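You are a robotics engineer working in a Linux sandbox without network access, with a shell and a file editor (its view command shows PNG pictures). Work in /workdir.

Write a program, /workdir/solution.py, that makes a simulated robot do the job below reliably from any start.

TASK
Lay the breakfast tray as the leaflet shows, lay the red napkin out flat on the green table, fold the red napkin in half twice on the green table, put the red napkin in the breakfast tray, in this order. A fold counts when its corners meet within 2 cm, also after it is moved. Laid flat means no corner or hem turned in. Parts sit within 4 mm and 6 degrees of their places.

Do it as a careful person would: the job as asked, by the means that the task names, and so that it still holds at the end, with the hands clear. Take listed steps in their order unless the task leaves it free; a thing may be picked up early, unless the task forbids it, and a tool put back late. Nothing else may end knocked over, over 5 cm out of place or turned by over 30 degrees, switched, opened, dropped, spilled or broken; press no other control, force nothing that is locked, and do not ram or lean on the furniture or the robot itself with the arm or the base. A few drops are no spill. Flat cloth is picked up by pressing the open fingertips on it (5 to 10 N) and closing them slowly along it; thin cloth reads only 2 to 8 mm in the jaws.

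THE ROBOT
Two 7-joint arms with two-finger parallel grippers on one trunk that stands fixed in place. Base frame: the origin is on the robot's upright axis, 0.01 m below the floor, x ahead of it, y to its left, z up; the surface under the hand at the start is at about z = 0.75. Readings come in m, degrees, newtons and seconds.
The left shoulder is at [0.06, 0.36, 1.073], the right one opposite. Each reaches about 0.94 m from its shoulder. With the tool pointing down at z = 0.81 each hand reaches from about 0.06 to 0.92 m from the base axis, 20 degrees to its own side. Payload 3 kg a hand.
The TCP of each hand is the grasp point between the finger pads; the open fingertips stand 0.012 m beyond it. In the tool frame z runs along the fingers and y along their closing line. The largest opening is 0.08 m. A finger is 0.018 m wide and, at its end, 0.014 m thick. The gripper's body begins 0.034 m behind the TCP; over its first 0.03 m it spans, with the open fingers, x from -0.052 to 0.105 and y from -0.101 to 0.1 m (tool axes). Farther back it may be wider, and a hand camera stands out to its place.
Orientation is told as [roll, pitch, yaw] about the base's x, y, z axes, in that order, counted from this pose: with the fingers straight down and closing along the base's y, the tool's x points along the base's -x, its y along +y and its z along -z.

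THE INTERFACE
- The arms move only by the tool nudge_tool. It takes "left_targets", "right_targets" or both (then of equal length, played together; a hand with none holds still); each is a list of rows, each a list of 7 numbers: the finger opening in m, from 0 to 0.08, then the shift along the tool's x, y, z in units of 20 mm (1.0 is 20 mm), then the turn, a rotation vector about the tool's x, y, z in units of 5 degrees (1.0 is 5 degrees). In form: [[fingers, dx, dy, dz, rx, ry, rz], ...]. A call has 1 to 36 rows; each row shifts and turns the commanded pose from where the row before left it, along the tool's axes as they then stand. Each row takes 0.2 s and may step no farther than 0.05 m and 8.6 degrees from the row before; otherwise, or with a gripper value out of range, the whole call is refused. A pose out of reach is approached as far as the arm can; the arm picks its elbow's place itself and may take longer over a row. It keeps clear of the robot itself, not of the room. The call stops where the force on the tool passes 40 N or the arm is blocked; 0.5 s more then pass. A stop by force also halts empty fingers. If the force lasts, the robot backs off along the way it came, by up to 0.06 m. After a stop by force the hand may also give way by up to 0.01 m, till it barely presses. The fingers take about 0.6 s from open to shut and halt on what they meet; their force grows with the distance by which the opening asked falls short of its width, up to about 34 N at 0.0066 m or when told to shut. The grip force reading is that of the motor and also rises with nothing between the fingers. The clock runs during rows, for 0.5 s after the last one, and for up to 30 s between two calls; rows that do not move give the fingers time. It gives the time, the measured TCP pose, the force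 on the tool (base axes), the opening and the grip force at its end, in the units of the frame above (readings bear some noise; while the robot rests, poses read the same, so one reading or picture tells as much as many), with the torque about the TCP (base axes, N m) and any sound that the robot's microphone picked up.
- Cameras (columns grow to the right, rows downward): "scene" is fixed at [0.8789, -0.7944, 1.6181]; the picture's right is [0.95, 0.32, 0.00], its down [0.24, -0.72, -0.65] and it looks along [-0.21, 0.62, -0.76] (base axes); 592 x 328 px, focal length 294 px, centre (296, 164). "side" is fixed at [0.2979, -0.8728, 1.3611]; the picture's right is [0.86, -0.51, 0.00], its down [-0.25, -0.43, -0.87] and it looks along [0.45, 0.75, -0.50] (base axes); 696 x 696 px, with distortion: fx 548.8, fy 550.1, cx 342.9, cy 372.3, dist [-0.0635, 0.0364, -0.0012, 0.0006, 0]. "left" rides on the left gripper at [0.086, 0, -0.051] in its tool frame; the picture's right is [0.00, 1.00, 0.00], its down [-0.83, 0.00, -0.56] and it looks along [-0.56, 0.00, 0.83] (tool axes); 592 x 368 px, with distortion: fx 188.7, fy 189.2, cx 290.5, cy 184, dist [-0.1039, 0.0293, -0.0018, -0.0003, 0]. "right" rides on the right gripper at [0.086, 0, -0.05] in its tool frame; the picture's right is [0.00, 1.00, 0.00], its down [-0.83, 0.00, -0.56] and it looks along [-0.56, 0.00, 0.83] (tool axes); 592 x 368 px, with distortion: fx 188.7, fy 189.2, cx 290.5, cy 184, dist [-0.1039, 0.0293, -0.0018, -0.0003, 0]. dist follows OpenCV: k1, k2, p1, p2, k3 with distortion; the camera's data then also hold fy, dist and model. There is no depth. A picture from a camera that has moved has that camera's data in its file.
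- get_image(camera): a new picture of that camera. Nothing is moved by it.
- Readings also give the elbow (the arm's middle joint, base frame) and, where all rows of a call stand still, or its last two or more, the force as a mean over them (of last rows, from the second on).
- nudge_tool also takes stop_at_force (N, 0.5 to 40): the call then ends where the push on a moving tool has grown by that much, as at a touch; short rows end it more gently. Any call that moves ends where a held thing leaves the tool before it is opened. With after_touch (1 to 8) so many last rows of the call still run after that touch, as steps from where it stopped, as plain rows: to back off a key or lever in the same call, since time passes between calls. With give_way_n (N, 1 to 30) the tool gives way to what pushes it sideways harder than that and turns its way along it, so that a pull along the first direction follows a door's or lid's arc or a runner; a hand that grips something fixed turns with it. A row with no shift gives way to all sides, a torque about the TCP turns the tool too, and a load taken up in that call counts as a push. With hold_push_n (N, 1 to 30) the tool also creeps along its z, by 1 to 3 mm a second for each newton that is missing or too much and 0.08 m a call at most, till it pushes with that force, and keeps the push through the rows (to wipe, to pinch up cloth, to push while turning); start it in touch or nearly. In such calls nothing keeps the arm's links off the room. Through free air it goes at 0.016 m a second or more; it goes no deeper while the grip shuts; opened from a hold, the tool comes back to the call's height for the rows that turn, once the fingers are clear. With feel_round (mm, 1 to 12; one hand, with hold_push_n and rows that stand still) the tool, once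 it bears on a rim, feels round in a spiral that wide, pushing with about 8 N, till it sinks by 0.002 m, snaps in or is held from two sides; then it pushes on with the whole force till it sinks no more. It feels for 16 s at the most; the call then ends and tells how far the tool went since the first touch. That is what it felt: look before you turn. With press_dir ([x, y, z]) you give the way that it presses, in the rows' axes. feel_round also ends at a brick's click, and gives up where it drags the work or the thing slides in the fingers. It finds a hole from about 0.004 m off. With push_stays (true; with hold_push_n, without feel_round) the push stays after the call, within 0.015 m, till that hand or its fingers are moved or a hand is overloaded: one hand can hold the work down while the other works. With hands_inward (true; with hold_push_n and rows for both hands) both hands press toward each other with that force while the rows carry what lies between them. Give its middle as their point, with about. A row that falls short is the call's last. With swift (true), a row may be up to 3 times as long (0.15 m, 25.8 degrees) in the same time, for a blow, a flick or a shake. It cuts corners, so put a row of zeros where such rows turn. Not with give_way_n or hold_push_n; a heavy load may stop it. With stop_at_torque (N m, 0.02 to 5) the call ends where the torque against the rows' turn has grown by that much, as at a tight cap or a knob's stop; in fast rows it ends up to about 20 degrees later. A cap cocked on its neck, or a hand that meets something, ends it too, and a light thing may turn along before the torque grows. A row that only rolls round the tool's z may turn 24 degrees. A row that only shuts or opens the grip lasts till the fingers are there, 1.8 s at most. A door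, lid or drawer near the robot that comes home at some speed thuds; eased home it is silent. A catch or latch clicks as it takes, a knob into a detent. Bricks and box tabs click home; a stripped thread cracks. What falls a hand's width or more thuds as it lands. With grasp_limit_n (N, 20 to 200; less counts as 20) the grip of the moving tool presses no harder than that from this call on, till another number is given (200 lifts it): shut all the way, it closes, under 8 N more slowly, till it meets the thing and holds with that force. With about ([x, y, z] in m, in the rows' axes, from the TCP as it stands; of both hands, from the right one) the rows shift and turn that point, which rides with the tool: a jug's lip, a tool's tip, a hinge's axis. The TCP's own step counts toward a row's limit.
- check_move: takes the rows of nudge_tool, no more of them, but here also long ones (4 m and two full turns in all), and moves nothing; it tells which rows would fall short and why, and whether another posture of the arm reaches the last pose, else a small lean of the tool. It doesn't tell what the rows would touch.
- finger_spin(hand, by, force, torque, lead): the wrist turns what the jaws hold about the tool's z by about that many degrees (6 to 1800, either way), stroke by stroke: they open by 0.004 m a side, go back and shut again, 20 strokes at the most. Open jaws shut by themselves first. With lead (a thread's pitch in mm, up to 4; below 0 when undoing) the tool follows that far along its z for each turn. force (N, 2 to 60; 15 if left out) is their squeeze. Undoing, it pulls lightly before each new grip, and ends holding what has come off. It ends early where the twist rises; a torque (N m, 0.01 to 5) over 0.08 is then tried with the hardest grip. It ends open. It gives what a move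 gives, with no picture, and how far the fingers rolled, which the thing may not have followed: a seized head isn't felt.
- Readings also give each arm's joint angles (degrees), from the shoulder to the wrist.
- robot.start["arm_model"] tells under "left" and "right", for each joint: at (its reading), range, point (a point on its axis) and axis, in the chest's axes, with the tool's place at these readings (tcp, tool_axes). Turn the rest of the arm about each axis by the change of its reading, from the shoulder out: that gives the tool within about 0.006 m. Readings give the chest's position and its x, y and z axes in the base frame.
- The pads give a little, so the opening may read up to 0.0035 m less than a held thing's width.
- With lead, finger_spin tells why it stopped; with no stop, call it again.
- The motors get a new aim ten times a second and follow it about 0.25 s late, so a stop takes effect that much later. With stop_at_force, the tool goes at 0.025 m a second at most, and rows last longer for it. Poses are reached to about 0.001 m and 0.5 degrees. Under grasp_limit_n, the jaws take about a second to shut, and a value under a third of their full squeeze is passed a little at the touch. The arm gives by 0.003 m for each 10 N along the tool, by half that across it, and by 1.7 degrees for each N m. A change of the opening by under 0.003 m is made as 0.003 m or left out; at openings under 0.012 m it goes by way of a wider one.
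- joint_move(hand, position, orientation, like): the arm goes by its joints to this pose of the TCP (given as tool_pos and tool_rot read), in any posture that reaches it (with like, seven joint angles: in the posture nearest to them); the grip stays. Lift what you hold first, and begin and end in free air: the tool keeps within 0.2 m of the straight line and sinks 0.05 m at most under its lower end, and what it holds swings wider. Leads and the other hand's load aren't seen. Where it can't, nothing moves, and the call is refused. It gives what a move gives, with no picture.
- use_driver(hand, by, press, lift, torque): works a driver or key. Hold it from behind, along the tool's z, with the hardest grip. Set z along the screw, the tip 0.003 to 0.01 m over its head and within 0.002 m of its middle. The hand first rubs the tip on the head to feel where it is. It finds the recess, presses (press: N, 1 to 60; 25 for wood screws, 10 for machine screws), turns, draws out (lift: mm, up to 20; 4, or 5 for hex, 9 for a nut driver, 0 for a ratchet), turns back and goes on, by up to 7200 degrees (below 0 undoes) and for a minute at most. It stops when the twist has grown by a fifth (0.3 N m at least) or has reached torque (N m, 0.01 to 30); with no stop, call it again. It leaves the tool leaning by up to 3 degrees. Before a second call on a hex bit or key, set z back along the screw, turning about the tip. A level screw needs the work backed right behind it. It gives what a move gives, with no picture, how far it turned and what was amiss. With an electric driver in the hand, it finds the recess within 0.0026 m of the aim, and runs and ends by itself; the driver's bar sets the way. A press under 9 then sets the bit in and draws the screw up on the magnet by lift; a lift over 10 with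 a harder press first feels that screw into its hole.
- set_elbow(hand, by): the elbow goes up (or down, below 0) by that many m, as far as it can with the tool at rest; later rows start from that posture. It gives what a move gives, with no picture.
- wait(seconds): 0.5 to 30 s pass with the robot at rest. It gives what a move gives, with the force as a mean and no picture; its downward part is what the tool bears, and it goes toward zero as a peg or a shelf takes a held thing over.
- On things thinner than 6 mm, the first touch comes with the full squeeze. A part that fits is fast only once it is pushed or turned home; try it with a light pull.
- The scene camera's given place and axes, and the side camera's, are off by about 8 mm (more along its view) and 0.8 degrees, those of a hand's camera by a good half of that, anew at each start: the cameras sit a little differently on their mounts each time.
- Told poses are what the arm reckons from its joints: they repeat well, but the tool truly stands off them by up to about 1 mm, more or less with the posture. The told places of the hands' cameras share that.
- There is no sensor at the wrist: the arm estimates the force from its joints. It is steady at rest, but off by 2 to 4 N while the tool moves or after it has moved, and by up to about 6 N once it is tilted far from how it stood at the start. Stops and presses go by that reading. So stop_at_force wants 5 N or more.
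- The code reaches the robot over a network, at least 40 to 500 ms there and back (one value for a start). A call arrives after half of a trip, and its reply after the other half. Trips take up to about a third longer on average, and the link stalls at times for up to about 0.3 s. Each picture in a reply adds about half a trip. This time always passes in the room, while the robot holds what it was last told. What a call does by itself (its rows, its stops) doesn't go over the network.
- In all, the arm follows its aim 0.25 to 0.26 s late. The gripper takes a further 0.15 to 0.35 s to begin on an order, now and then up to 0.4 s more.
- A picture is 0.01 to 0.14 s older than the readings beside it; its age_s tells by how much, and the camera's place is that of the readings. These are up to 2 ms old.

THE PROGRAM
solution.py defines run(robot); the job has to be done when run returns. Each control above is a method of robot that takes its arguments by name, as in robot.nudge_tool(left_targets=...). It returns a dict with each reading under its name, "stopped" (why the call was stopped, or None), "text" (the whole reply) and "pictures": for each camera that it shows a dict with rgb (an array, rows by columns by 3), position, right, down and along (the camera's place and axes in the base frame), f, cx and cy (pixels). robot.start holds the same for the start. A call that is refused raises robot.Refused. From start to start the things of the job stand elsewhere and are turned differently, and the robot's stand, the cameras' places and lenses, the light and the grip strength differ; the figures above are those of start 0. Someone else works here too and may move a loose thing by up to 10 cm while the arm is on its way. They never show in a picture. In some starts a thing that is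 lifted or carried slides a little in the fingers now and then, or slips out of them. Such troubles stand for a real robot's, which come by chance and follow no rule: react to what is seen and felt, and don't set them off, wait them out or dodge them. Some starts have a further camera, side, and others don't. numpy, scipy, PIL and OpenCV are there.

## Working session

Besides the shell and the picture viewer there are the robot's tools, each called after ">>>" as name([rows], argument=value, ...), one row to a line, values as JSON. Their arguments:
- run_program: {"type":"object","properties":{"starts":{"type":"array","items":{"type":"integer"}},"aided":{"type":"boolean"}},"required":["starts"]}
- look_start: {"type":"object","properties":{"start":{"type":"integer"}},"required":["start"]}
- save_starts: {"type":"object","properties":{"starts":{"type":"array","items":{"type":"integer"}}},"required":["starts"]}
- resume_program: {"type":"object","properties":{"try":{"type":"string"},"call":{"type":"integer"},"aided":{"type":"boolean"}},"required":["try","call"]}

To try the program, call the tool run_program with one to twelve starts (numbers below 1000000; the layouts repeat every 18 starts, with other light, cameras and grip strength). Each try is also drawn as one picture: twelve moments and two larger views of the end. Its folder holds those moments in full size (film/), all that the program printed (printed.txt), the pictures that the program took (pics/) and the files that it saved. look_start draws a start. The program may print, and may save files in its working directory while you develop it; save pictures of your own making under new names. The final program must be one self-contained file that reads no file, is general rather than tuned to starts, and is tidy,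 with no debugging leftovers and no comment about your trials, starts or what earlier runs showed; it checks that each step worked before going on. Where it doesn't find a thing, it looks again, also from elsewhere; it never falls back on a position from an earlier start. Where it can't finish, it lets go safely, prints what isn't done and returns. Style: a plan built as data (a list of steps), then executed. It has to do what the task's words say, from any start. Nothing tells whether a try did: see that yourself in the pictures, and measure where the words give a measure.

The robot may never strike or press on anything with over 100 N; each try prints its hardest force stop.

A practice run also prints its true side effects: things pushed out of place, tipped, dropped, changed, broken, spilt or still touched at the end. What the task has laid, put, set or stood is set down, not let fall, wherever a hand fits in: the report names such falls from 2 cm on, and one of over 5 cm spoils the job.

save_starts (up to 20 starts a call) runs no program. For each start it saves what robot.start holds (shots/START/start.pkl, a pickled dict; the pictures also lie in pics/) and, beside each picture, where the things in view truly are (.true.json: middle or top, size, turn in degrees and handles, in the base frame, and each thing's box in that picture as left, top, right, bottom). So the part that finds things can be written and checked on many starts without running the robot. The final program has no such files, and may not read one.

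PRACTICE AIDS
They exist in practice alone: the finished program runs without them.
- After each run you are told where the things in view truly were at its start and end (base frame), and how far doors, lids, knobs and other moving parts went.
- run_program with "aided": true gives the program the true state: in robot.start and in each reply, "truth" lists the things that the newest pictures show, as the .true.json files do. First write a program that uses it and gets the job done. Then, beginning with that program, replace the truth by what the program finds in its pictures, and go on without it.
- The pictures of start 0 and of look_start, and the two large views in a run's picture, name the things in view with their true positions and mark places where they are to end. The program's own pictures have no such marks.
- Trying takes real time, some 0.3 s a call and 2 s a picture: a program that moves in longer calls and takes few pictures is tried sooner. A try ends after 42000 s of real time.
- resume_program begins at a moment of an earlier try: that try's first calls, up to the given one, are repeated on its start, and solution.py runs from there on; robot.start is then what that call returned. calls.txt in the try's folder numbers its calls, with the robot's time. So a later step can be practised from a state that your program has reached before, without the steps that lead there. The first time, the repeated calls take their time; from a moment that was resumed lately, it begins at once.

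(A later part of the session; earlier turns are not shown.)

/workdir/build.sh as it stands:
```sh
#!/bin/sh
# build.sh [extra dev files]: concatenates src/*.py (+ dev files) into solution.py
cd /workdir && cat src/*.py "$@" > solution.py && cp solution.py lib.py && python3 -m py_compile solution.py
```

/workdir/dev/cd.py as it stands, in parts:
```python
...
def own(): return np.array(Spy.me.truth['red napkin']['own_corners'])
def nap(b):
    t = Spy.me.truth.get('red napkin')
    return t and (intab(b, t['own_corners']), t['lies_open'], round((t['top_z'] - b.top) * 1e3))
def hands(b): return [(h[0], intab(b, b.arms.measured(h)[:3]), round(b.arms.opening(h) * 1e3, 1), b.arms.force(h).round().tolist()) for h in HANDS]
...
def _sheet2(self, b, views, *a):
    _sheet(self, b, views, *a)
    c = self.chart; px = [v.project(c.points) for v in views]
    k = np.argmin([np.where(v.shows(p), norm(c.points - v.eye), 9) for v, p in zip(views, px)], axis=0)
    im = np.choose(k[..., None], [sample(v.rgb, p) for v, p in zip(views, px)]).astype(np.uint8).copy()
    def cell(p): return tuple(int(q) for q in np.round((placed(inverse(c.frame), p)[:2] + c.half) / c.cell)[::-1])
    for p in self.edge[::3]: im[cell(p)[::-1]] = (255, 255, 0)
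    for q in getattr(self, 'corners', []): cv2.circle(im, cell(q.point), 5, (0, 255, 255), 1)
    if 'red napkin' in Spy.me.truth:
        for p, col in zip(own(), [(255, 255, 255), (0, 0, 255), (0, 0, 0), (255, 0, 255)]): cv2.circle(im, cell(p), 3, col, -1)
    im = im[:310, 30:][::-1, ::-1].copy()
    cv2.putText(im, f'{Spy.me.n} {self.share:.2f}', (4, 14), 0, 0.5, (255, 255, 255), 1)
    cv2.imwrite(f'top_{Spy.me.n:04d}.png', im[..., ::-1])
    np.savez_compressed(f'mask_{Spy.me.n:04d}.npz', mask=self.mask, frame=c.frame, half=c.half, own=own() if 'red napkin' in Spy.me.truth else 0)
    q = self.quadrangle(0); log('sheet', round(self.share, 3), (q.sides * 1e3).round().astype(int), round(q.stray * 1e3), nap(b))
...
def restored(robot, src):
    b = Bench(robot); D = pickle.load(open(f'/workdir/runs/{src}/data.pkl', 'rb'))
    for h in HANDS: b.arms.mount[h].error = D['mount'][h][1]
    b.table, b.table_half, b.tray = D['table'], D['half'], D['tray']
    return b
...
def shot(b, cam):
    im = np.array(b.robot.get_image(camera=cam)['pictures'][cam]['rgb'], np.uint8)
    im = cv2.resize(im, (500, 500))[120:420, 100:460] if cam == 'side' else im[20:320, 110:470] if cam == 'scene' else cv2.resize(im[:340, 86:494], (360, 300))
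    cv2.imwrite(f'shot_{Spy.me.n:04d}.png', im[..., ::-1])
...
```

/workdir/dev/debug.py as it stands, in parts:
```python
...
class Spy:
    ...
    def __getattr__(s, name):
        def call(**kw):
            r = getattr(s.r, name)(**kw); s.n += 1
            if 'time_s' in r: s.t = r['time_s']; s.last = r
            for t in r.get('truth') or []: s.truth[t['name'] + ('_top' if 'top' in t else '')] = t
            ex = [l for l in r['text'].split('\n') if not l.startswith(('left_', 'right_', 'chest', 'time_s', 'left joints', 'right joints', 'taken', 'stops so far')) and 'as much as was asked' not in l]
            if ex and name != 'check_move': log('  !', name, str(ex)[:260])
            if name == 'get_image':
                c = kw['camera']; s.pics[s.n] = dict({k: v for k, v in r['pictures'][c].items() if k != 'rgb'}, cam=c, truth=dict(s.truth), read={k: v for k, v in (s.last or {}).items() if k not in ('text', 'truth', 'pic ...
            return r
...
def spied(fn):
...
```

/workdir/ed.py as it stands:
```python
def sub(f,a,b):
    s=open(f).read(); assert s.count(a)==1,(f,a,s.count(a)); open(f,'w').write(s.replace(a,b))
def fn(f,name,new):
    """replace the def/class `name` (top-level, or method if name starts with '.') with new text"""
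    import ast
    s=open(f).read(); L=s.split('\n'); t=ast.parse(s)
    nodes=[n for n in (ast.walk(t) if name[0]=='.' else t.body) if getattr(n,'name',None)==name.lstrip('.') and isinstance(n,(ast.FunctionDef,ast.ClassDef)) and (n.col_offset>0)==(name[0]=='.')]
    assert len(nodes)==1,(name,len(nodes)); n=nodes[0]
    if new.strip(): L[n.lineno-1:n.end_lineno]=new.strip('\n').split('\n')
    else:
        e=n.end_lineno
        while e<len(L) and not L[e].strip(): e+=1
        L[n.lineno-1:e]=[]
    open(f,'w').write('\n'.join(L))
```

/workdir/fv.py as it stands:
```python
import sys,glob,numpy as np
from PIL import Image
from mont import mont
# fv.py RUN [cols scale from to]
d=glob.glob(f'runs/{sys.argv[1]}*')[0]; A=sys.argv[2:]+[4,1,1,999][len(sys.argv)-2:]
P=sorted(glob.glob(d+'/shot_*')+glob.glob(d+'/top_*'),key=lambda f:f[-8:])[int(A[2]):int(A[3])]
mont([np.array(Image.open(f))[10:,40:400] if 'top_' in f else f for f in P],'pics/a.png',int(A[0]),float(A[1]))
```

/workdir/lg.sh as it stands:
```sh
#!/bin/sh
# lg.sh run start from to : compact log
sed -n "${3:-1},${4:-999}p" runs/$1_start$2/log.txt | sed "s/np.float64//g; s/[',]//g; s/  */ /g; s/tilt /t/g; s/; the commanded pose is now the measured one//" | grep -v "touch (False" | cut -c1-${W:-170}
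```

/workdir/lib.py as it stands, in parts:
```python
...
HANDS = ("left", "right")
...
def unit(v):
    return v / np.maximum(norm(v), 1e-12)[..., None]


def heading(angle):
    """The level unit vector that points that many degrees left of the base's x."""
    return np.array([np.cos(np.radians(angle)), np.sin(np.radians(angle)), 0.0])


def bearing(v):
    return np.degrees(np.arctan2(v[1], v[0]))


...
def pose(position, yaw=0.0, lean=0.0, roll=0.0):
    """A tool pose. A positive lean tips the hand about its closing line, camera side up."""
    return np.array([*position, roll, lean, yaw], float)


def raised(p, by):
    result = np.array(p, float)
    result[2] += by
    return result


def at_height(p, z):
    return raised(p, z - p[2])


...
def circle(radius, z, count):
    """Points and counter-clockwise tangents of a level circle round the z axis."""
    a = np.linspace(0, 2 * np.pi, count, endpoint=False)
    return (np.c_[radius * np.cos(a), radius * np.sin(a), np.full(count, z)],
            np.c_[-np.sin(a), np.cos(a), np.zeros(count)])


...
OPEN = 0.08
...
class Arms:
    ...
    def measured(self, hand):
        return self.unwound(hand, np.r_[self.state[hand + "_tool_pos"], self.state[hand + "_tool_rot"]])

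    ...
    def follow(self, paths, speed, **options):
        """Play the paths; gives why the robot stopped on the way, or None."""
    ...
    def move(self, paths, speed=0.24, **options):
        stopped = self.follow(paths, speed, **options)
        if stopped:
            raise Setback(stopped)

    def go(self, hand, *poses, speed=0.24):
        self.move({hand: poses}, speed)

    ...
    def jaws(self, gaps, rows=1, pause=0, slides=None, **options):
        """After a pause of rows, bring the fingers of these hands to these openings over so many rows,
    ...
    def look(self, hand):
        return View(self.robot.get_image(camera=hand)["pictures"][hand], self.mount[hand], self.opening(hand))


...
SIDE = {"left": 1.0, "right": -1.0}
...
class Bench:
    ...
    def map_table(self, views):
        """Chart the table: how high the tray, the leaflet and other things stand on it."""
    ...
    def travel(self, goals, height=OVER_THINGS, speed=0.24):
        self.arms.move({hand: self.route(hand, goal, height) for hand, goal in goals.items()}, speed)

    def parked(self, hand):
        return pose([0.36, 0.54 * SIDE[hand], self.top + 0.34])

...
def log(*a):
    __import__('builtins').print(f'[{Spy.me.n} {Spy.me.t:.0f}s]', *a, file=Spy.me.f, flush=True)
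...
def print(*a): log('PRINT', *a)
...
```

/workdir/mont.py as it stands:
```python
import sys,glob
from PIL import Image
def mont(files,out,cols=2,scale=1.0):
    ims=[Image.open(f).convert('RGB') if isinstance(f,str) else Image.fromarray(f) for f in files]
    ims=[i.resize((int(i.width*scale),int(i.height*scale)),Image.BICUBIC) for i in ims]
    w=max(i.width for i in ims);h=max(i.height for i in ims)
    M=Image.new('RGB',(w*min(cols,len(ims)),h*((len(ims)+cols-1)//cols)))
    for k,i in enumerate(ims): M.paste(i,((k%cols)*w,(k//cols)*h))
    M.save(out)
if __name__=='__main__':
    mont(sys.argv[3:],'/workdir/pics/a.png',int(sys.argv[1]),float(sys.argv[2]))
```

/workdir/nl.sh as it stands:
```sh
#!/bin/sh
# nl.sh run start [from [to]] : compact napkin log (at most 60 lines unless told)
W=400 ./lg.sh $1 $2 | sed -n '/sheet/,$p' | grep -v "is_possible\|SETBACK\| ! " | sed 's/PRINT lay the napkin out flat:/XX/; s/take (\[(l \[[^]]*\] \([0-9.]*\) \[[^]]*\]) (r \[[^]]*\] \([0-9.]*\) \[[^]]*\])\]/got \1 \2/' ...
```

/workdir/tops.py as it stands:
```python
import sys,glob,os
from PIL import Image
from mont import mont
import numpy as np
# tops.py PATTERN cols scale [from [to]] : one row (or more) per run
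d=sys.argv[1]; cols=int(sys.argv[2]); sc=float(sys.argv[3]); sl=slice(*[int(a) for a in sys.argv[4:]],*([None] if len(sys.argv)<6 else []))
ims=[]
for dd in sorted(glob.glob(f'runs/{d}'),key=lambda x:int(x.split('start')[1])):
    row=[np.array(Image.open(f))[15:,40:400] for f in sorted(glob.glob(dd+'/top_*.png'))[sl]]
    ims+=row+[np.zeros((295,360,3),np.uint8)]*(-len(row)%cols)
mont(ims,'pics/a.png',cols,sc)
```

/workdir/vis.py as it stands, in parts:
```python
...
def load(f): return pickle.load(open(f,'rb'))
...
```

View /workdir/runs/032_start4/film.png

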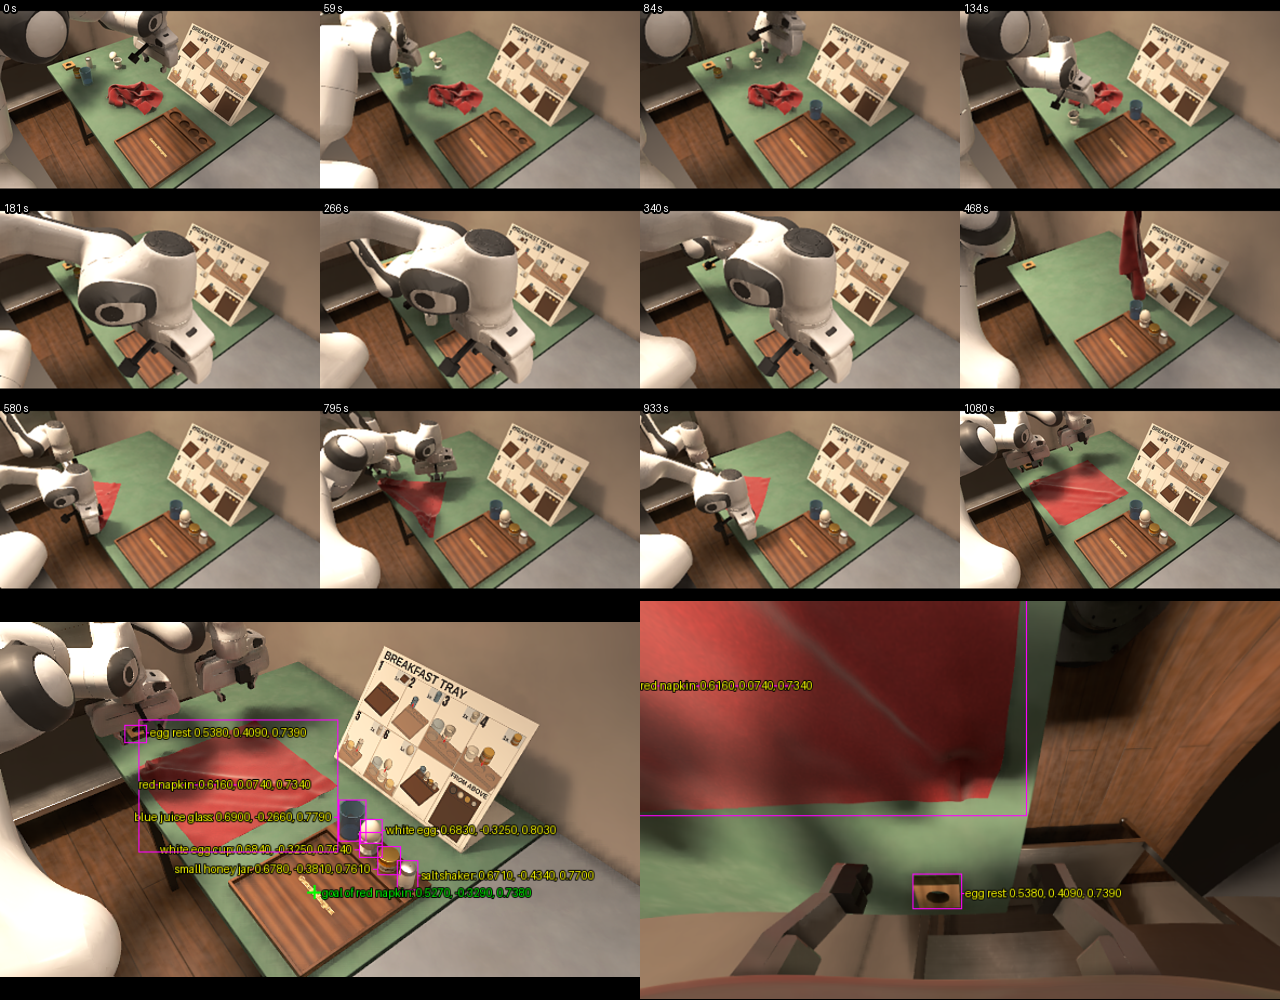

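```bash
cd /workdir
python3 - <<'E'
import glob,numpy as np
from PIL import Image
from mont import mont
fs=sorted(glob.glob('runs/032_start10/top_*.png'))[11:]
mont([np.array(Image.open(f))[:,0:260] for f in fs],'pics/a.png',5,1.2)
E
W=125 ./nl.sh 032 10 40 75; grep END runs/032*/log.txt
```

```text
[357 674s] sheet 0.63 [156 339 357 377] 27 ([[57 212 3] [-167 499 1] [-146 206 1] [-224 81 1]] 0.59 32)
[358 674s] take > [([-144 463] 60 (-1.0)) ([29 240] 28 (1.0))]
[363 691s] got 2.0 2.0 [[6 -138 4] [22 140 1] [-165 -62 1] [-302 -113 1]])
[367 700s] stretch 0.126
[371 712s] lay ([172 302] -2 [[7 -139 1] [19 148 1] [-313 192 2] [-333 -136 1]])
[377 722s] sheet 0.965 [338 357 355 327] 29 ([[181 122 1] [173 483 1] [-138 495 2] [-161 167 1]] 0.87 30)
[378 722s] take > [([157 436] -94 (-1.0)) ([-132 447] -36 (-1.0))]
[383 741s] got 2.0 2.0 [[-280 -231 1] [38 -168 1] [6 156 16] [-284 118 1]])
[387 753s] stretch 0.141
[391 765s] lay ([-179 275] 178 [[-287 -233 1] [20 -156 1] [5 162 12] [-310 124 17]])
[397 775s] sheet 1.017 [348 333 364 390] 18 ([[107 508 1] [-211 439 1] [-208 107 10] [132 151 17]] 0.93 20)
[398 775s] take > [([107 155] -83 (-1.0)) ([-170 120] 94 (-1.0))]
[403 789s] got 1.7 1.7 [[-327 193 1] [-319 -143 1] [-1 -148 19] [-2 134 15]])
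[407 800s] stretch 0.125
[411 810s] lay ([172 293] -2 [[-325 211 2] [-358 -156 2] [-41 -150 1] [-7 138 14]])
[417 821s] sheet 1.04 [366 384 365 330] 18 ([[-149 504 2] [-178 141 2] [187 113 9] [172 446 16]] 0.95 16)
[418 821s] take > [([157 132] -100 (-1.0)) ([-137 144] 81 (-1.0))]
[423 835s] got 1.7 1.7 [[-346 -187 3] [-23 -163 1] [12 131 8] [-318 142 16]])
[427 848s] stretch 0.137
[431 861s] lay ([172 302] -2 [[-346 -202 2] [-11 -177 1] [6 142 1] [-333 153 16]])
[437 872s] sheet 0.994 [343 369 362 349] 13 ([[-174 100 2] [187 106 4] [183 452 4] [-161 455 16]] 0.94 23)
[438 872s] take > [([146 115] -92 (-1.0)) ([-137 113] 96 (-1.0))]
[443 886s] got 1.7 2.0 [[7 -128 1] [-23 159 1] [-335 187 4] [-339 -159 16]])
[447 896s] stretch 0.128
[451 908s] lay ([172 293] -2 [[8 -141 1] [-41 160 1] [-349 199 7] [-344 -150 16]])
[457 920s] sheet 1.044 [357 375 375 345] 15 ([[183 109 1] [171 460 1] [-176 491 7] [-170 143 16]] 0.97 20)
[458 920s] take > [([109 450] 67 (-1.0)) ([147 131] -60 (-1.0))]
[463 936s] XX the napkin is not between the fingers
[470 948s] sheet 1.031 [378 381 358 348] 15 ([[164 93 8] [222 434 18] [-136 511 6] [-169 162 16]] 0.95 18)
[471 948s] take > [([205 402] -28 (-1.0)) ([141 128] -50 (-1.0))]
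[476 965s] got 1.7 2.3 [[3 -165 36] [-4 180 1] [-338 197 6] [-307 -152 16]])
[477 966s] XX stopped in row 2 (left hand): the arm was blocked (forearm on the other arm)
[482 972s] XX stopped in row 2 (left hand): the arm was blocked (arm near the other arm)
[485 976s] XX stopped in row 1 (left hand): the arm was blocked (forearm on the other arm)
[490 983s] sheet 1.018 [352 374 363 347] 15 ([[159 83 11] [199 433 1] [-129 510 6] [-170 162 16]] 0.94 24)
[491 983s] take > [([132 114] -76 (-1.0)) ([-152 163] 56 (-1.0))]
runs/032_start10/log.txt:[541 1113s] END real 2056
runs/032_start14/log.txt:[694 1379s] END real 2307
runs/032_start16/log.txt:[553 1220s] END real 2088
runs/032_start4/log.txt:[587 1080s] END real 1733
```

View /workdir/pics/a.png

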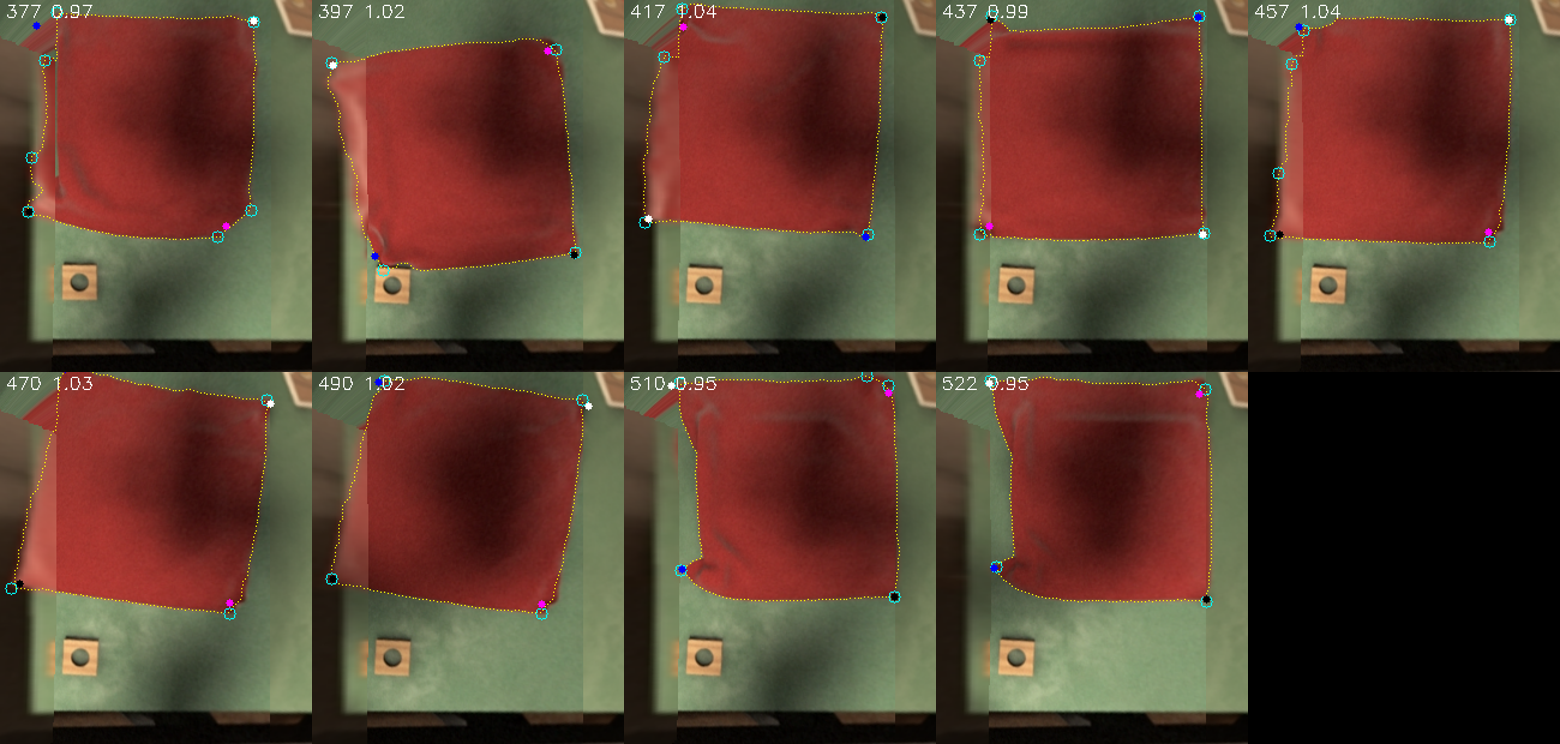

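```bash
cd /workdir && python3 - <<'E'
import pickle,numpy as np
for s in (4,16):
    D=pickle.load(open(f'runs/032_start{s}/data.pkl','rb'))
    ks=[k for k in sorted(D['pics']) if D['pics'][k]['cam']=='left']
    for k in ks[:2]+[k for k in ks if k>205][::2]:
        r=D['pics'][k]['read']
        print(s,k,*[(np.round(np.array(r[h+'_elbow'])*100).astype(int).tolist(),np.round(r[h+'_joint angles']).astype(int).tolist()) for h in ('left','right')])
E
ls runs/032_start4/film; python3 mont.py 2 1.0 runs/032_start4/film/*09*.png
```

```text
4 2 ([4, 35, 140], [7, -17, 6, 149, 2, 48, 11]) ([21, -32, 136], [13, 15, 4, 110, -1, 56, 17])
4 4 ([4, 35, 140], [7, -17, 6, 149, 2, 48, 11]) ([21, -32, 136], [13, 15, 4, 110, -1, 56, 17])
4 208 ([25, 36, 134], [-6, 21, 12, 87, -2, 92, 7]) ([16, -15, 131], [-94, -42, 93, 101, 40, 100, -9])
4 240 ([24, 54, 128], [-63, 50, 96, 105, -50, 85, -54]) ([12, -18, 134], [-83, -31, 95, 106, 33, 74, -80])
4 296 ([24, 53, 128], [-63, 50, 95, 105, -50, 85, -55]) ([12, -17, 133], [-83, -35, 93, 105, 36, 76, -83])
4 330 ([23, 51, 131], [-64, 42, 92, 106, -42, 79, -59]) ([12, -18, 134], [-83, -32, 95, 106, 34, 74, -81])
4 355 ([22, 49, 133], [-64, 36, 89, 106, -37, 76, -62]) ([12, -16, 133], [-83, -37, 92, 105, 38, 77, -84])
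4 381 ([22, 50, 133], [-65, 37, 89, 107, -38, 76, -62]) ([12, -12, 129], [-84, -48, 86, 104, 48, 84, -90])
4 425 ([16, 24, 136], [-98, -21, 100, 108, 22, 69, -102]) ([12, -19, 135], [-84, -28, 98, 106, 29, 72, -78])
4 455 ([16, 30, 138], [-116, -10, 122, 109, 9, 66, -94]) ([12, -18, 134], [-83, -30, 96, 106, 32, 74, -80])
4 498 ([22, 50, 132], [-65, 38, 90, 106, -39, 77, -61]) ([13, -20, 135], [-86, -26, 101, 106, 26, 72, -77])
16 2 ([22, 27, 134], [27, 20, 5, 97, -2, 62, 32]) ([5, -36, 140], [-12, -16, 1, 147, 0, 49, -12])
16 4 ([22, 27, 134], [27, 20, 5, 97, -2, 62, 32]) ([5, -36, 140], [-12, -16, 1, 147, 0, 49, -12])
16 206 ([11, 31, 139], [-12, -2, 49, 116, 2, 66, -59]) ([4, -58, 131], [-114, 50, 127, 139, -38, 80, -51])
16 239 ([11, 31, 139], [-16, -3, 53, 116, 2, 66, -59]) ([-1, -27, 138], [-31, -31, 28, 141, 16, 68, -98])
16 265 ([17, 37, 138], [-56, 15, 99, 115, -17, 68, -45]) ([-1, -27, 138], [-32, -32, 29, 141, 16, 68, -98])
16 290 ([22, 42, 135], [-49, 31, 98, 114, -32, 74, -35]) ([-1, -27, 138], [-33, -32, 30, 141, 17, 68, -98])
16 315 ([21, 41, 136], [-50, 28, 98, 114, -29, 72, -36]) ([-1, -25, 137], [-38, -34, 34, 141, 19, 69, -100])
16 356 ([10, 28, 139], [-44, -7, 79, 115, 8, 66, -63]) ([5, -60, 129], [-109, 55, 125, 138, -43, 83, -47])
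16 388 ([15, 35, 139], [-60, 8, 101, 115, -9, 66, -50]) ([2, -55, 134], [-120, 44, 131, 140, -33, 76, -55])
16 423 ([13, 32, 139], [-84, 3, 122, 116, -3, 66, -55]) ([2, -55, 134], [-121, 44, 132, 140, -32, 75, -56])
16 456 ([13, 32, 139], [-86, 3, 124, 116, -3, 66, -55]) ([4, -59, 131], [-111, 52, 126, 138, -40, 81, -49])
16 500 ([13, 33, 139], [-75, 3, 114, 115, -3, 66, -55]) ([-1, -30, 138], [-24, -30, 22, 142, 12, 66, -94])
16 531 ([28, 46, 130], [-44, 47, 101, 113, -47, 82, -25]) ([-1, -25, 137], [-37, -34, 33, 141, 19, 69, -100])
00_0s.png
01_59s.png
02_84s.png
03_134s.png
04_181s.png
05_266s.png
06_340s.png
07_468s.png
08_580s.png
09_795s.png
10_933s.png
11_1080s.png
```

```bash
cd /workdir && python3 - <<'E'
from ed import *
sub('dev/debug.py',"'taken', 'stops so far'))","'taken', 'stops so far', 'hardest press'))")
sub('dev/cd.py',"    for p in self.edge[::3]: im[cell(p)[::-1]] = (255, 255, 0)","    for p in self.edge[::3]: cv2.circle(im, cell(p), 0, (255, 255, 0), -1)")
open('dev/cd.py','a').write('''def swivel(b):
    out = []
    for h in HANDS:
        s = b.arms.shoulder[h]; d = b.arms.measured(h)[:3] - s
        out.append((int(SIDE[h] * (np.array(b.arms.state[h + '_elbow']) - s) @ heading(bearing(d) + 90) * 100), np.round(b.arms.state[h + '_joint angles'][:3]).astype(int).tolist()))
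    return out
def closeup(b, h, pt, yaw, z=.05):
    b.arms.gap[h] = OPEN
    b.travel({h: pose(at_height(pt, b.top + z) + .02 * heading(yaw), yaw)}, .08); shot(b, h)
''')
E
cat > dev/x.py <<'E'
def run(robot):
    b = restored(robot, '032_start10'); a = b.arms
    log('swivel', swivel(b))
    LIKE = [-60, 40, 90, 105, -40, 80, -50]
    for h in HANDS:
        p = a.aim[h]; a.state = robot.joint_move(hand=h, position=p[:3].tolist(), orientation=p[3:].tolist(), like=LIKE); a.aim[h] = a.measured(h)
        log('jm', (a.aim[h] - p).round(3), swivel(b))
    b.map_table([a.look(h) for h in HANDS])
    for name, x, y, z, yaw in (('far', .66, .14, .06, 0), ('high', .55, .14, .42, 0), ('highfar', .68, .14, .38, 0), ('near', .3, .14, .05, 0), ('far', .66, .14, .06, 0), ('high', .55, .14, .42, 0), ('near', .3, .14, .05, 0), ('mid90', .5, .16, .06, 90), ('mid0', .5, .16, .2, 0)):
        if name == 'far': x = .6
        a.move({h: [pose([x, y * SIDE[h] + .02, b.top + z], -yaw * SIDE[h])] for h in HANDS}); log(name, swivel(b))
    b.travel({'left': b.parked('left')})
    c = own()[3]
    for yaw in (0, 90): closeup(b, 'right', c, yaw)
    log('before', nap(b))
    # pat
    a.gap['right'] = 0
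    b.travel({'right': pose(at_height(c, b.top + .05) + [.008, .008, 0], 45)}, .06)
    a.follow({'right': [at_height(a.aim['right'], b.top + .017)]}, .025, stop_at_force=7)
    a.jaws({'right': 0}, 8, slides={'right': 0}, hold_push_n=8); log('pressed', hands(b))
    a.go('right', raised(a.aim['right'], .05), speed=.08)
    closeup(b, 'right', c, 90); log('patted', nap(b))
    # wipe along the hem while the other hand holds
    d = unit(at_height(own()[3] - own()[2], 0)); inward = unit(at_height(own()[0] - own()[3], 0))
    a.gap.update(left=0, right=0)
    hold = pose(at_height(c - .29 * d + .02 * inward, b.top + .05), 0); wipe = pose(at_height(c - .05 * d + .008 * inward, b.top + .05), 0)
    b.travel({'left': hold, 'right': wipe}, .08)
    a.follow({h: [at_height(a.aim[h], b.top + .017)] for h in HANDS}, .025, stop_at_force=7)
    a.jaws({'left': 0}, 8, slides={'left': 0}, hold_push_n=10, push_stays=True)
    a.jaws({'right': 0}, 8, slides={'right': 0}, hold_push_n=3); log('pressed', hands(b))
    for k in range(3):
        a.move({'right': [a.aim['right'] + np.r_[.035 * d, 0, 0, 0]]}, .03); shot(b, 'right'); log('wipe', hands(b), nap(b))
    a.move({h: [raised(a.aim[h], .05)] for h in HANDS}, .08)
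    b.travel({'left': b.parked('left')})
    closeup(b, 'right', own()[3], 90); log('wiped', nap(b))
run = spied(run)
E
./build.sh dev/debug.py dev/cd.py dev/x.py
```

```text
(no output)
```

>>> resume_program(try="032_start10", call=457, aided=true)

```text
start 10: the program ran to its end; ended at 996 s after 41 calls; force stops 1, the hardest at 40 N; side effects: none; picture: runs/033_start10/film.png
truly, at the start (base frame, m): blue juice glass middle [0.653, 0.185, 0.779], turned -46.0 degrees; white egg cup middle [0.465, 0.211, 0.764], turned 55.0 degrees; small honey jar middle [0.385, 0.039, 0.761], turned -172.0 degrees; salt shaker middle [0.368, 0.197, 0.77], turned -148.0 degrees; white egg middle [0.635, 0.03, 0.758], turned 80.0 degrees; red napkin middle [0.472, -0.13, 0.76], its own corners [[0.403, -0.066, 0.739], [0.387, -0.183, 0.742], [0.461, -0.231, 0.75], [0.555, -0.049, 0.739]], 27% lying open; green table top [0.563, -0.142, 0.738], turned -91.0 degrees; breakfast tray top [0.371, -0.462, 0.744], turned -91.0 degrees; breakfast tray leaflet middle [0.754, -0.312, 0.871], turned -90.0 degrees; egg rest middle [0.323, 0.274, 0.745], turned -91.0 degrees; breakfast tray middle [0.405, -0.463, 0.747], turned -91.0 degrees
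truly, at the end (base frame, m): blue juice glass middle [0.528, -0.386, 0.785], turned -47.0 degrees; white egg cup middle [0.524, -0.446, 0.77], turned -50.0 degrees; small honey jar middle [0.525, -0.502, 0.767], turned -128.0 degrees; salt shaker middle [0.522, -0.554, 0.776], turned -103.0 degrees; white egg middle [0.524, -0.446, 0.809], turned -151.0 degrees; red napkin middle [0.57, 0.144, 0.739], its own corners [[0.757, -0.041, 0.739], [0.753, 0.31, 0.739], [0.395, 0.334, 0.744], [0.392, -0.027, 0.759]], 98% lying open; green table top [0.563, -0.142, 0.738], turned -91.0 degrees; breakfast tray top [0.371, -0.462, 0.744], turned -91.0 degrees; egg rest middle [0.317, 0.273, 0.745], turned -94.0 degrees; egg boiler leaflet middle [0.657, 0.076, 0.536], turned -91.0 degrees
```

```bash
cd /workdir; W=200 ./lg.sh 033 10 | head -40; python3 fv.py 033 4 1 0 99
```

```text
[3 921s] swivel [(-11 [-17 -29 42]) (-23 [-46 -55 52])]
[4 924s] jm [-0. 0. -0. 0. -0.2 0.2] [(23 [-74 53 120]) (-23 [-46 -55 52])]
[5 928s] jm [ 0. -0.001 0. 0. 0.1 -0.1 ] [(23 [-74 52 120]) (24 [-94 56 128])]
[8 931s] far [(17 [-31 48 52]) (14 [-20 44 44])]
[9 933s] high [(13 [-73 28 108]) (7 [-72 15 105])]
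[10 936s] highfar [(11 [-35 36 71]) (9 [-25 33 62])]
[11 939s] near [(11 [-32 18 54]) (8 [-6 15 38])]
[12 941s] far [(15 [-28 46 49]) (11 [-14 41 38])]
[13 943s] high [(11 [-76 24 109]) (-2 [-38 -7 62])]
[14 947s] near [(7 [-16 13 41]) (-9 [-79 -17 138])]
[15 950s] mid90 [(16 [-39 37 54]) (-9 [-114 -28 145])]
[16 952s] mid0 [(2 [-74 5 96]) (-10 [-71 -19 98])]
[21 961s] before ([[183 109 1] [171 460 1] [-176 491 7] [-170 143 16]] 0.97 20)
[24 968s] pressed [(l [-223 678 341] 79.5 [-1.0 -2.0 0.0]) (r [-162 153 13] 0.0 [0.0 -2.0 8.0])]
[27 972s] patted ([[183 109 1] [171 460 1] [-176 491 7] [-170 142 16]] 0.97 20)
[31 982s] pressed [(l [-155 430 14] 0.0 [-1.0 -1.0 4.0]) (r [-163 192 14] 0.0 [1.0 1.0 3.0])]
[33 984s] wipe [(l [-155 430 14] 0.0 [-4.0 -2.0 21.0]) (r [-163 157 14] 0.0 [1.0 3.0 5.0])] ([[183 109 1] [171 460 1] [-179 486 4] [-170 134 16]] 0.96 20)
[35 986s] wipe [(l [-155 430 14] 0.0 [-0.0 -3.0 2.0]) (r [-163 122 14] 0.0 [0.0 4.0 5.0])] ([[186 109 1] [172 460 1] [-180 480 5] [-176 113 14]] 0.96 19)
[37 988s] wipe [(l [-155 430 14] 0.0 [-4.0 -2.0 25.0]) (r [-163 88 14] 0.0 [-2.0 3.0 2.0])] ([[189 108 1] [176 459 1] [-180 475 7] [-186 98 1]] 0.99 18)
[41 996s] wiped ([[190 108 1] [176 459 1] [-182 474 6] [-176 113 21]] 0.98 21)
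[41 996s] END real 76
```

View /workdir/pics/a.png

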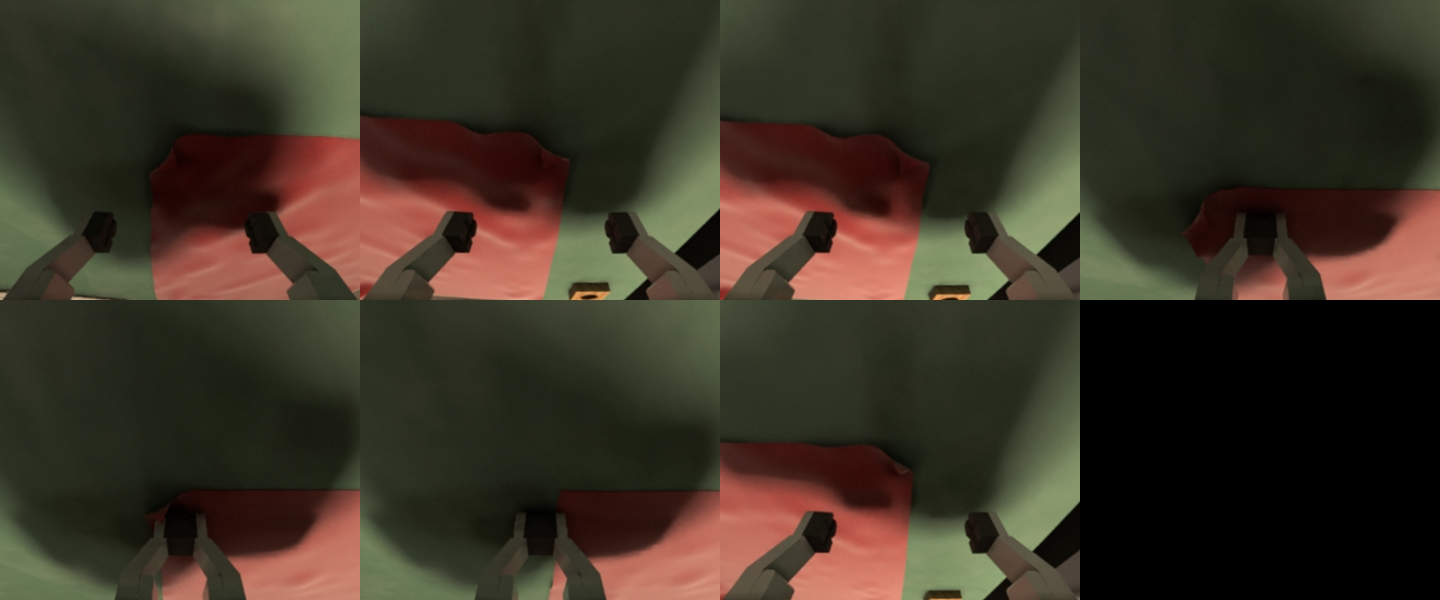

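```bash
cd /workdir && python3 - <<'E'
import glob,re,numpy as np
from collections import defaultdict
S=defaultdict(list)
for f in sorted(glob.glob('runs/0*/log.txt')):
    for l in open(f):
        m=re.search(r'\(\[\[(-?\d+), (-?\d+), (-?\d+)\], \[(-?\d+), (-?\d+), (-?\d+)\], \[(-?\d+), (-?\d+), (-?\d+)\], \[(-?\d+), (-?\d+), (-?\d+)\]\], ([\d.]+), (\d+)',l)
        if m:
            v=np.array(m.groups(),float); c=v[:12].reshape(4,3)
            if v[12]>=.85:
                face='+' if np.cross(c[1]-c[0],c[2]-c[1])[2]>0 else '-'
                e=face+','.join(str(int(z)) for z in c[:,2])+'/%d'%v[13]
                k=f.split('/')[1]
                if not S[k] or S[k][-1]!=e: S[k].append(e)
for k,v in S.items(): print(k,' '.join(v[:9]))
E
python3 tops.py '032_start14' 10 0.5
```

```text
015_start8 -6,1,1,1/11
016_start8 -6,1,1,1/11
017_start8 -6,1,1,1/11 -6,1,13,1/13 -11,1,8,1/22 -2,1,11,1/19 -1,1,5,1/9 -2,1,6,1/26 -10,1,9,1/17 -9,1,5,1/20 -10,1,6,1/15
018_start8 -6,1,1,1/11 -1,1,1,1/24 -1,1,4,1/15 -1,1,5,1/13 -1,1,2,1/13 -6,1,2,1/14 -6,1,1,1/12 -1,1,1,1/21 -1,1,1,1/11
019_start8 -6,1,1,1/11
020_start8 -6,1,1,1/11
021_start8 -6,1,1,1/11
025_start8 -6,1,1,1/11
030_start8 -6,1,1,1/11 -4,1,1,1/36 -5,1,1,1/12 -4,1,1,1/37 -4,1,1,1/12 -5,1,1,1/36 -4,1,1,1/12 -4,1,1,1/34 -4,1,1,1/12
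032_start10 +1,1,2,1/30 +1,1,10,17/20 +2,2,9,16/16 +2,4,4,16/23 +1,1,7,16/20 +8,18,6,16/18 +11,1,6,16/24 +1,2,13,17/25 +1,2,12,15/24
032_start14 -1,1,6,1/29 -1,1,7,1/29 -1,1,2,1/9 -1,1,4,1/12 -1,1,3,1/18 -1,1,1,1/27 -1,1,1,2/23 -1,1,1,1/9 -1,7,1,1/21
032_start16 -1,1,1,1/31 -2,1,1,1/26
032_start4 +1,6,1,11/19
033_start10 +1,1,7,16/20 +1,1,4,16/20 +1,1,5,14/19 +1,1,7,1/18 +1,1,6,21/21
```

View /workdir/pics/a.png

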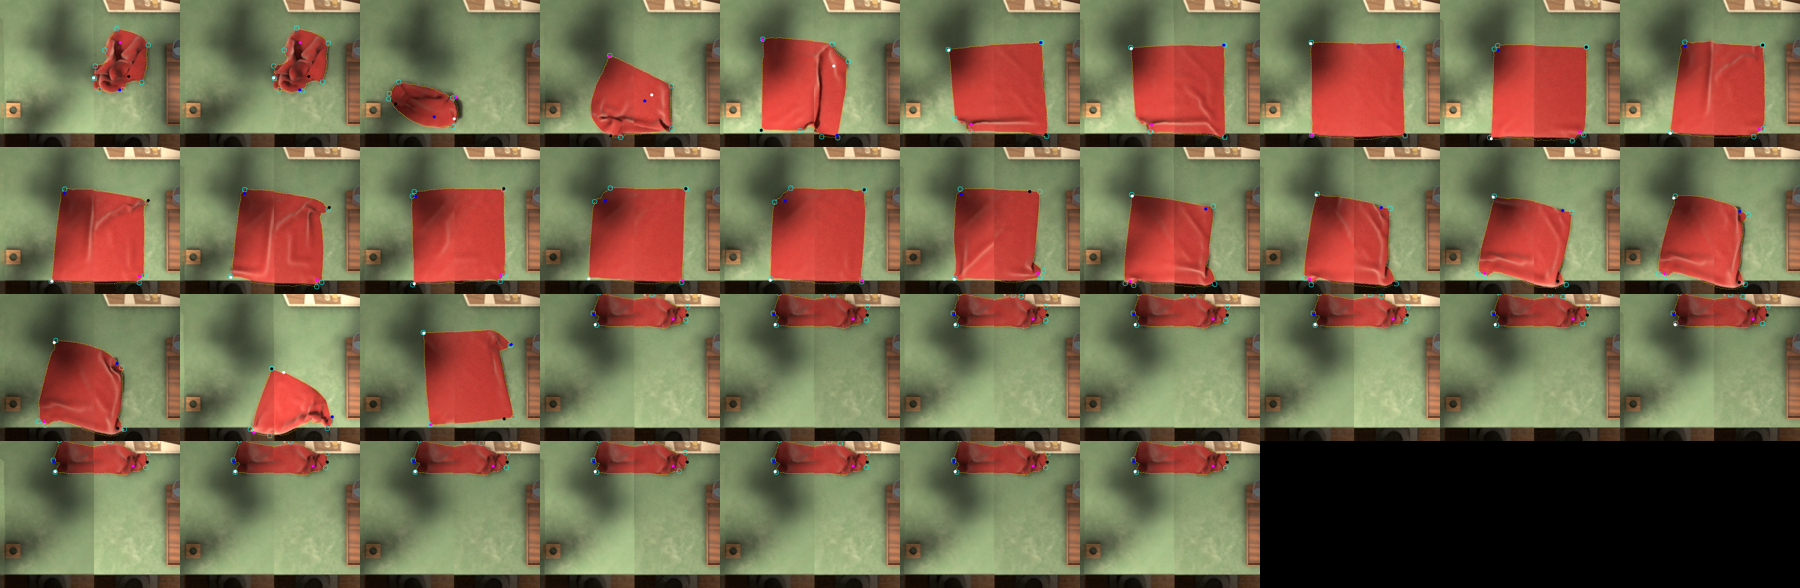

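```bash
cd /workdir && W=118 ./nl.sh 032 14 27 58; echo ...; W=150 ./nl.sh 032 14 88 104; grep -n "40 N" runs/032_start1[04]/log.txt | cut -c1-120 | head -3
```

```text
[328 625s] take > [([-16 223] 4 (-1.0)) ([-13 -74] 6 (1.0))]
[333 640s] got 2.0 2.2 [[12 139 1] [12 -141 1] [-349 -183 7] [-298 115 2]])
[337 649s] stretch 0.128
[341 662s] lay ([0 76] 2 [[12 141 1] [4 -120 1] [-355 -191 2] [-358 182 1]])
[347 672s] sheet 1.084 [378 370 377 371] 17 ([[11 262 1] [-4 -89 1] [-355 -115 2] [-358 257 1]] 0.98 9)
[348 672s] take > [([-26 249] -90 (-1.0)) ([-340 220] 16 (-1.0))]
[353 689s] got 2.0 2.2 [[36 -156 1] [-314 -176 1] [-324 179 2] [-2 145 1]])
[357 700s] stretch 0.149
[361 712s] lay ([-333 58] 182 [[38 -163 1] [-314 -176 1] [-331 179 4] [-33 146 1]])
[367 722s] sheet 1.079 [381 375 369 370] 16 ([[-371 260 1] [-18 232 1] [-4 -120 4] [-344 -94 1]] 0.99 12)
[368 722s] take > [([-18 214] 30 (-1.0)) ([-17 -82] 1 (1.0))]
[373 737s] XX the napkin is not between the fingers
[380 748s] sheet 1.016 [373 380 359 325] 21 ([[-350 264 1] [0 204 1] [4 -107 3] [-334 -92 1]] 0.93 18)
[381 748s] take > [([-324 -79] 39 (1.0)) ([-34 -96] 95 (1.0))]
[386 765s] XX the napkin is not between the fingers
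[393 776s] sheet 0.989 [380 370 336 332] 15 ([[-353 257 1] [0 205 1] [-30 -128 1] [-334 -93 1]] 0.9 27)
[394 776s] take > [([-315 243] -95 (1.0)) ([-65 -99] 71 (1.0))]
[399 790s] XX the napkin is not between the fingers
[406 799s] sheet 0.973 [359 365 341 328] 19 ([[-338 261 1] [-2 206 1] [-57 -132 1] [-348 -85 2]] 0.89 23)
[407 799s] take > [([-326 222] -5 (-1.0)) ([-348 -66] 7 (1.0))]
[412 816s] got 2.2 2.0 [[24 -134 1] [-318 -168 1] [-327 178 1] [9 119 5]])
[416 824s] stretch 0.129
[420 835s] lay ([-333 67] 182 [[27 -139 1] [-319 -176 1] [-350 177 1] [6 127 1]])
[426 845s] sheet 1.061 [372 365 364 369] 14 ([[-364 249 1] [-13 242 1] [19 -111 1] [-329 -98 1]] 0.97 9)
[427 845s] take > [([-12 218] 5 (-1.0)) ([3 -74] -3 (1.0))]
[432 860s] got 1.6 2.0 [[-339 195 1] [-11 132 1] [21 -137 1] [-330 -159 1]])
[436 870s] stretch 0.141
[440 882s] lay ([0 76] 2 [[-344 194 1] [-37 130 6] [21 -151 1] [-353 -181 1]])
[446 892s] sheet 1.054 [333 375 384 367] 31 ([[-343 270 1] [-32 204 7] [18 -118 1] [-352 -106 1]] 0.97 21)
[447 892s] take > [([-332 -70] 28 (1.0)) ([-20 -99] 69 (1.0))]
[452 908s] XX the napkin is not between the fingers
[458 918s] sheet 1.047 [341 364 373 364] 29 ([[-349 263 1] [-32 204 6] [15 -112 1] [-352 -104 1]] 0.95 20)
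...
[580 1176s] lay ([-333 103] 182 [[-202 22 2] [-42 232 10] [-234 -16 1] [-18 -212 3]])
[586 1185s] sheet 0.425 [287 336 98 248] 25 ([[-129 49 2] [-308 -145 13] [-116 97 1] [-372 169 -78]] 0.4 50)
[587 1185s] take > [([-145 68] -5 (-1.0)) ([-318 -107] -33 (1.0))]
[592 1201s] got 1.6 2.2 [[7 117 4] [19 -117 10] [-10 160 1] [-236 26 -73]])
[596 1214s] stretch 0.139
[600 1226s] lay ([0 76] 2 [[14 139 1] [-14 -188 2] [-316 -188 1] [-340 105 1]])
[606 1237s] sheet 0.908 [374 337 344 338] 29 ([[29 210 1] [-17 -140 1] [-316 -113 1] [-340 181 1]] 0.85 22)
[607 1237s] take > [([-9 195] -82 (-1.0)) ([-302 178] 99 (-1.0))]
[612 1250s] got 2.0 1.8 [[9 -144 1] [-324 -135 1] [-254 186 1] [3 156 1]])
[616 1260s] stretch 0.129
[618 1265s] XX the arm fell short
[626 1291s] sheet 0.307 [130 350 70 368] 18 ([[62 244 1] [102 249 1] [100 -124 1] [84 -68 5]] 0.26 62)
[626 1291s] XX no hand can take the napkin where it lies
[631 1297s] sheet 0.306 [130 349 71 367] 18 ([[62 244 1] [102 249 1] [100 -124 1] [84 -68 5]] 0.26 62)
[631 1297s] XX no hand can take the napkin where it lies
[636 1303s] sheet 0.306 [130 350 70 368] 18 ([[62 244 1] [102 249 1] [100 -124 1] [84 -68 5]] 0.26 62)
[636 1303s] XX no hand can take the napkin where it lies
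runs/032_start10/log.txt:96:[315 566s]   ! nudge_tool ['stopped in row 25 (right hand): the force on the tool passed its
runs/032_start14/log.txt:249:[582 1181s]   ! nudge_tool ['hardest press of base, trunk or arm so far: 43 N', 'stopped in
```

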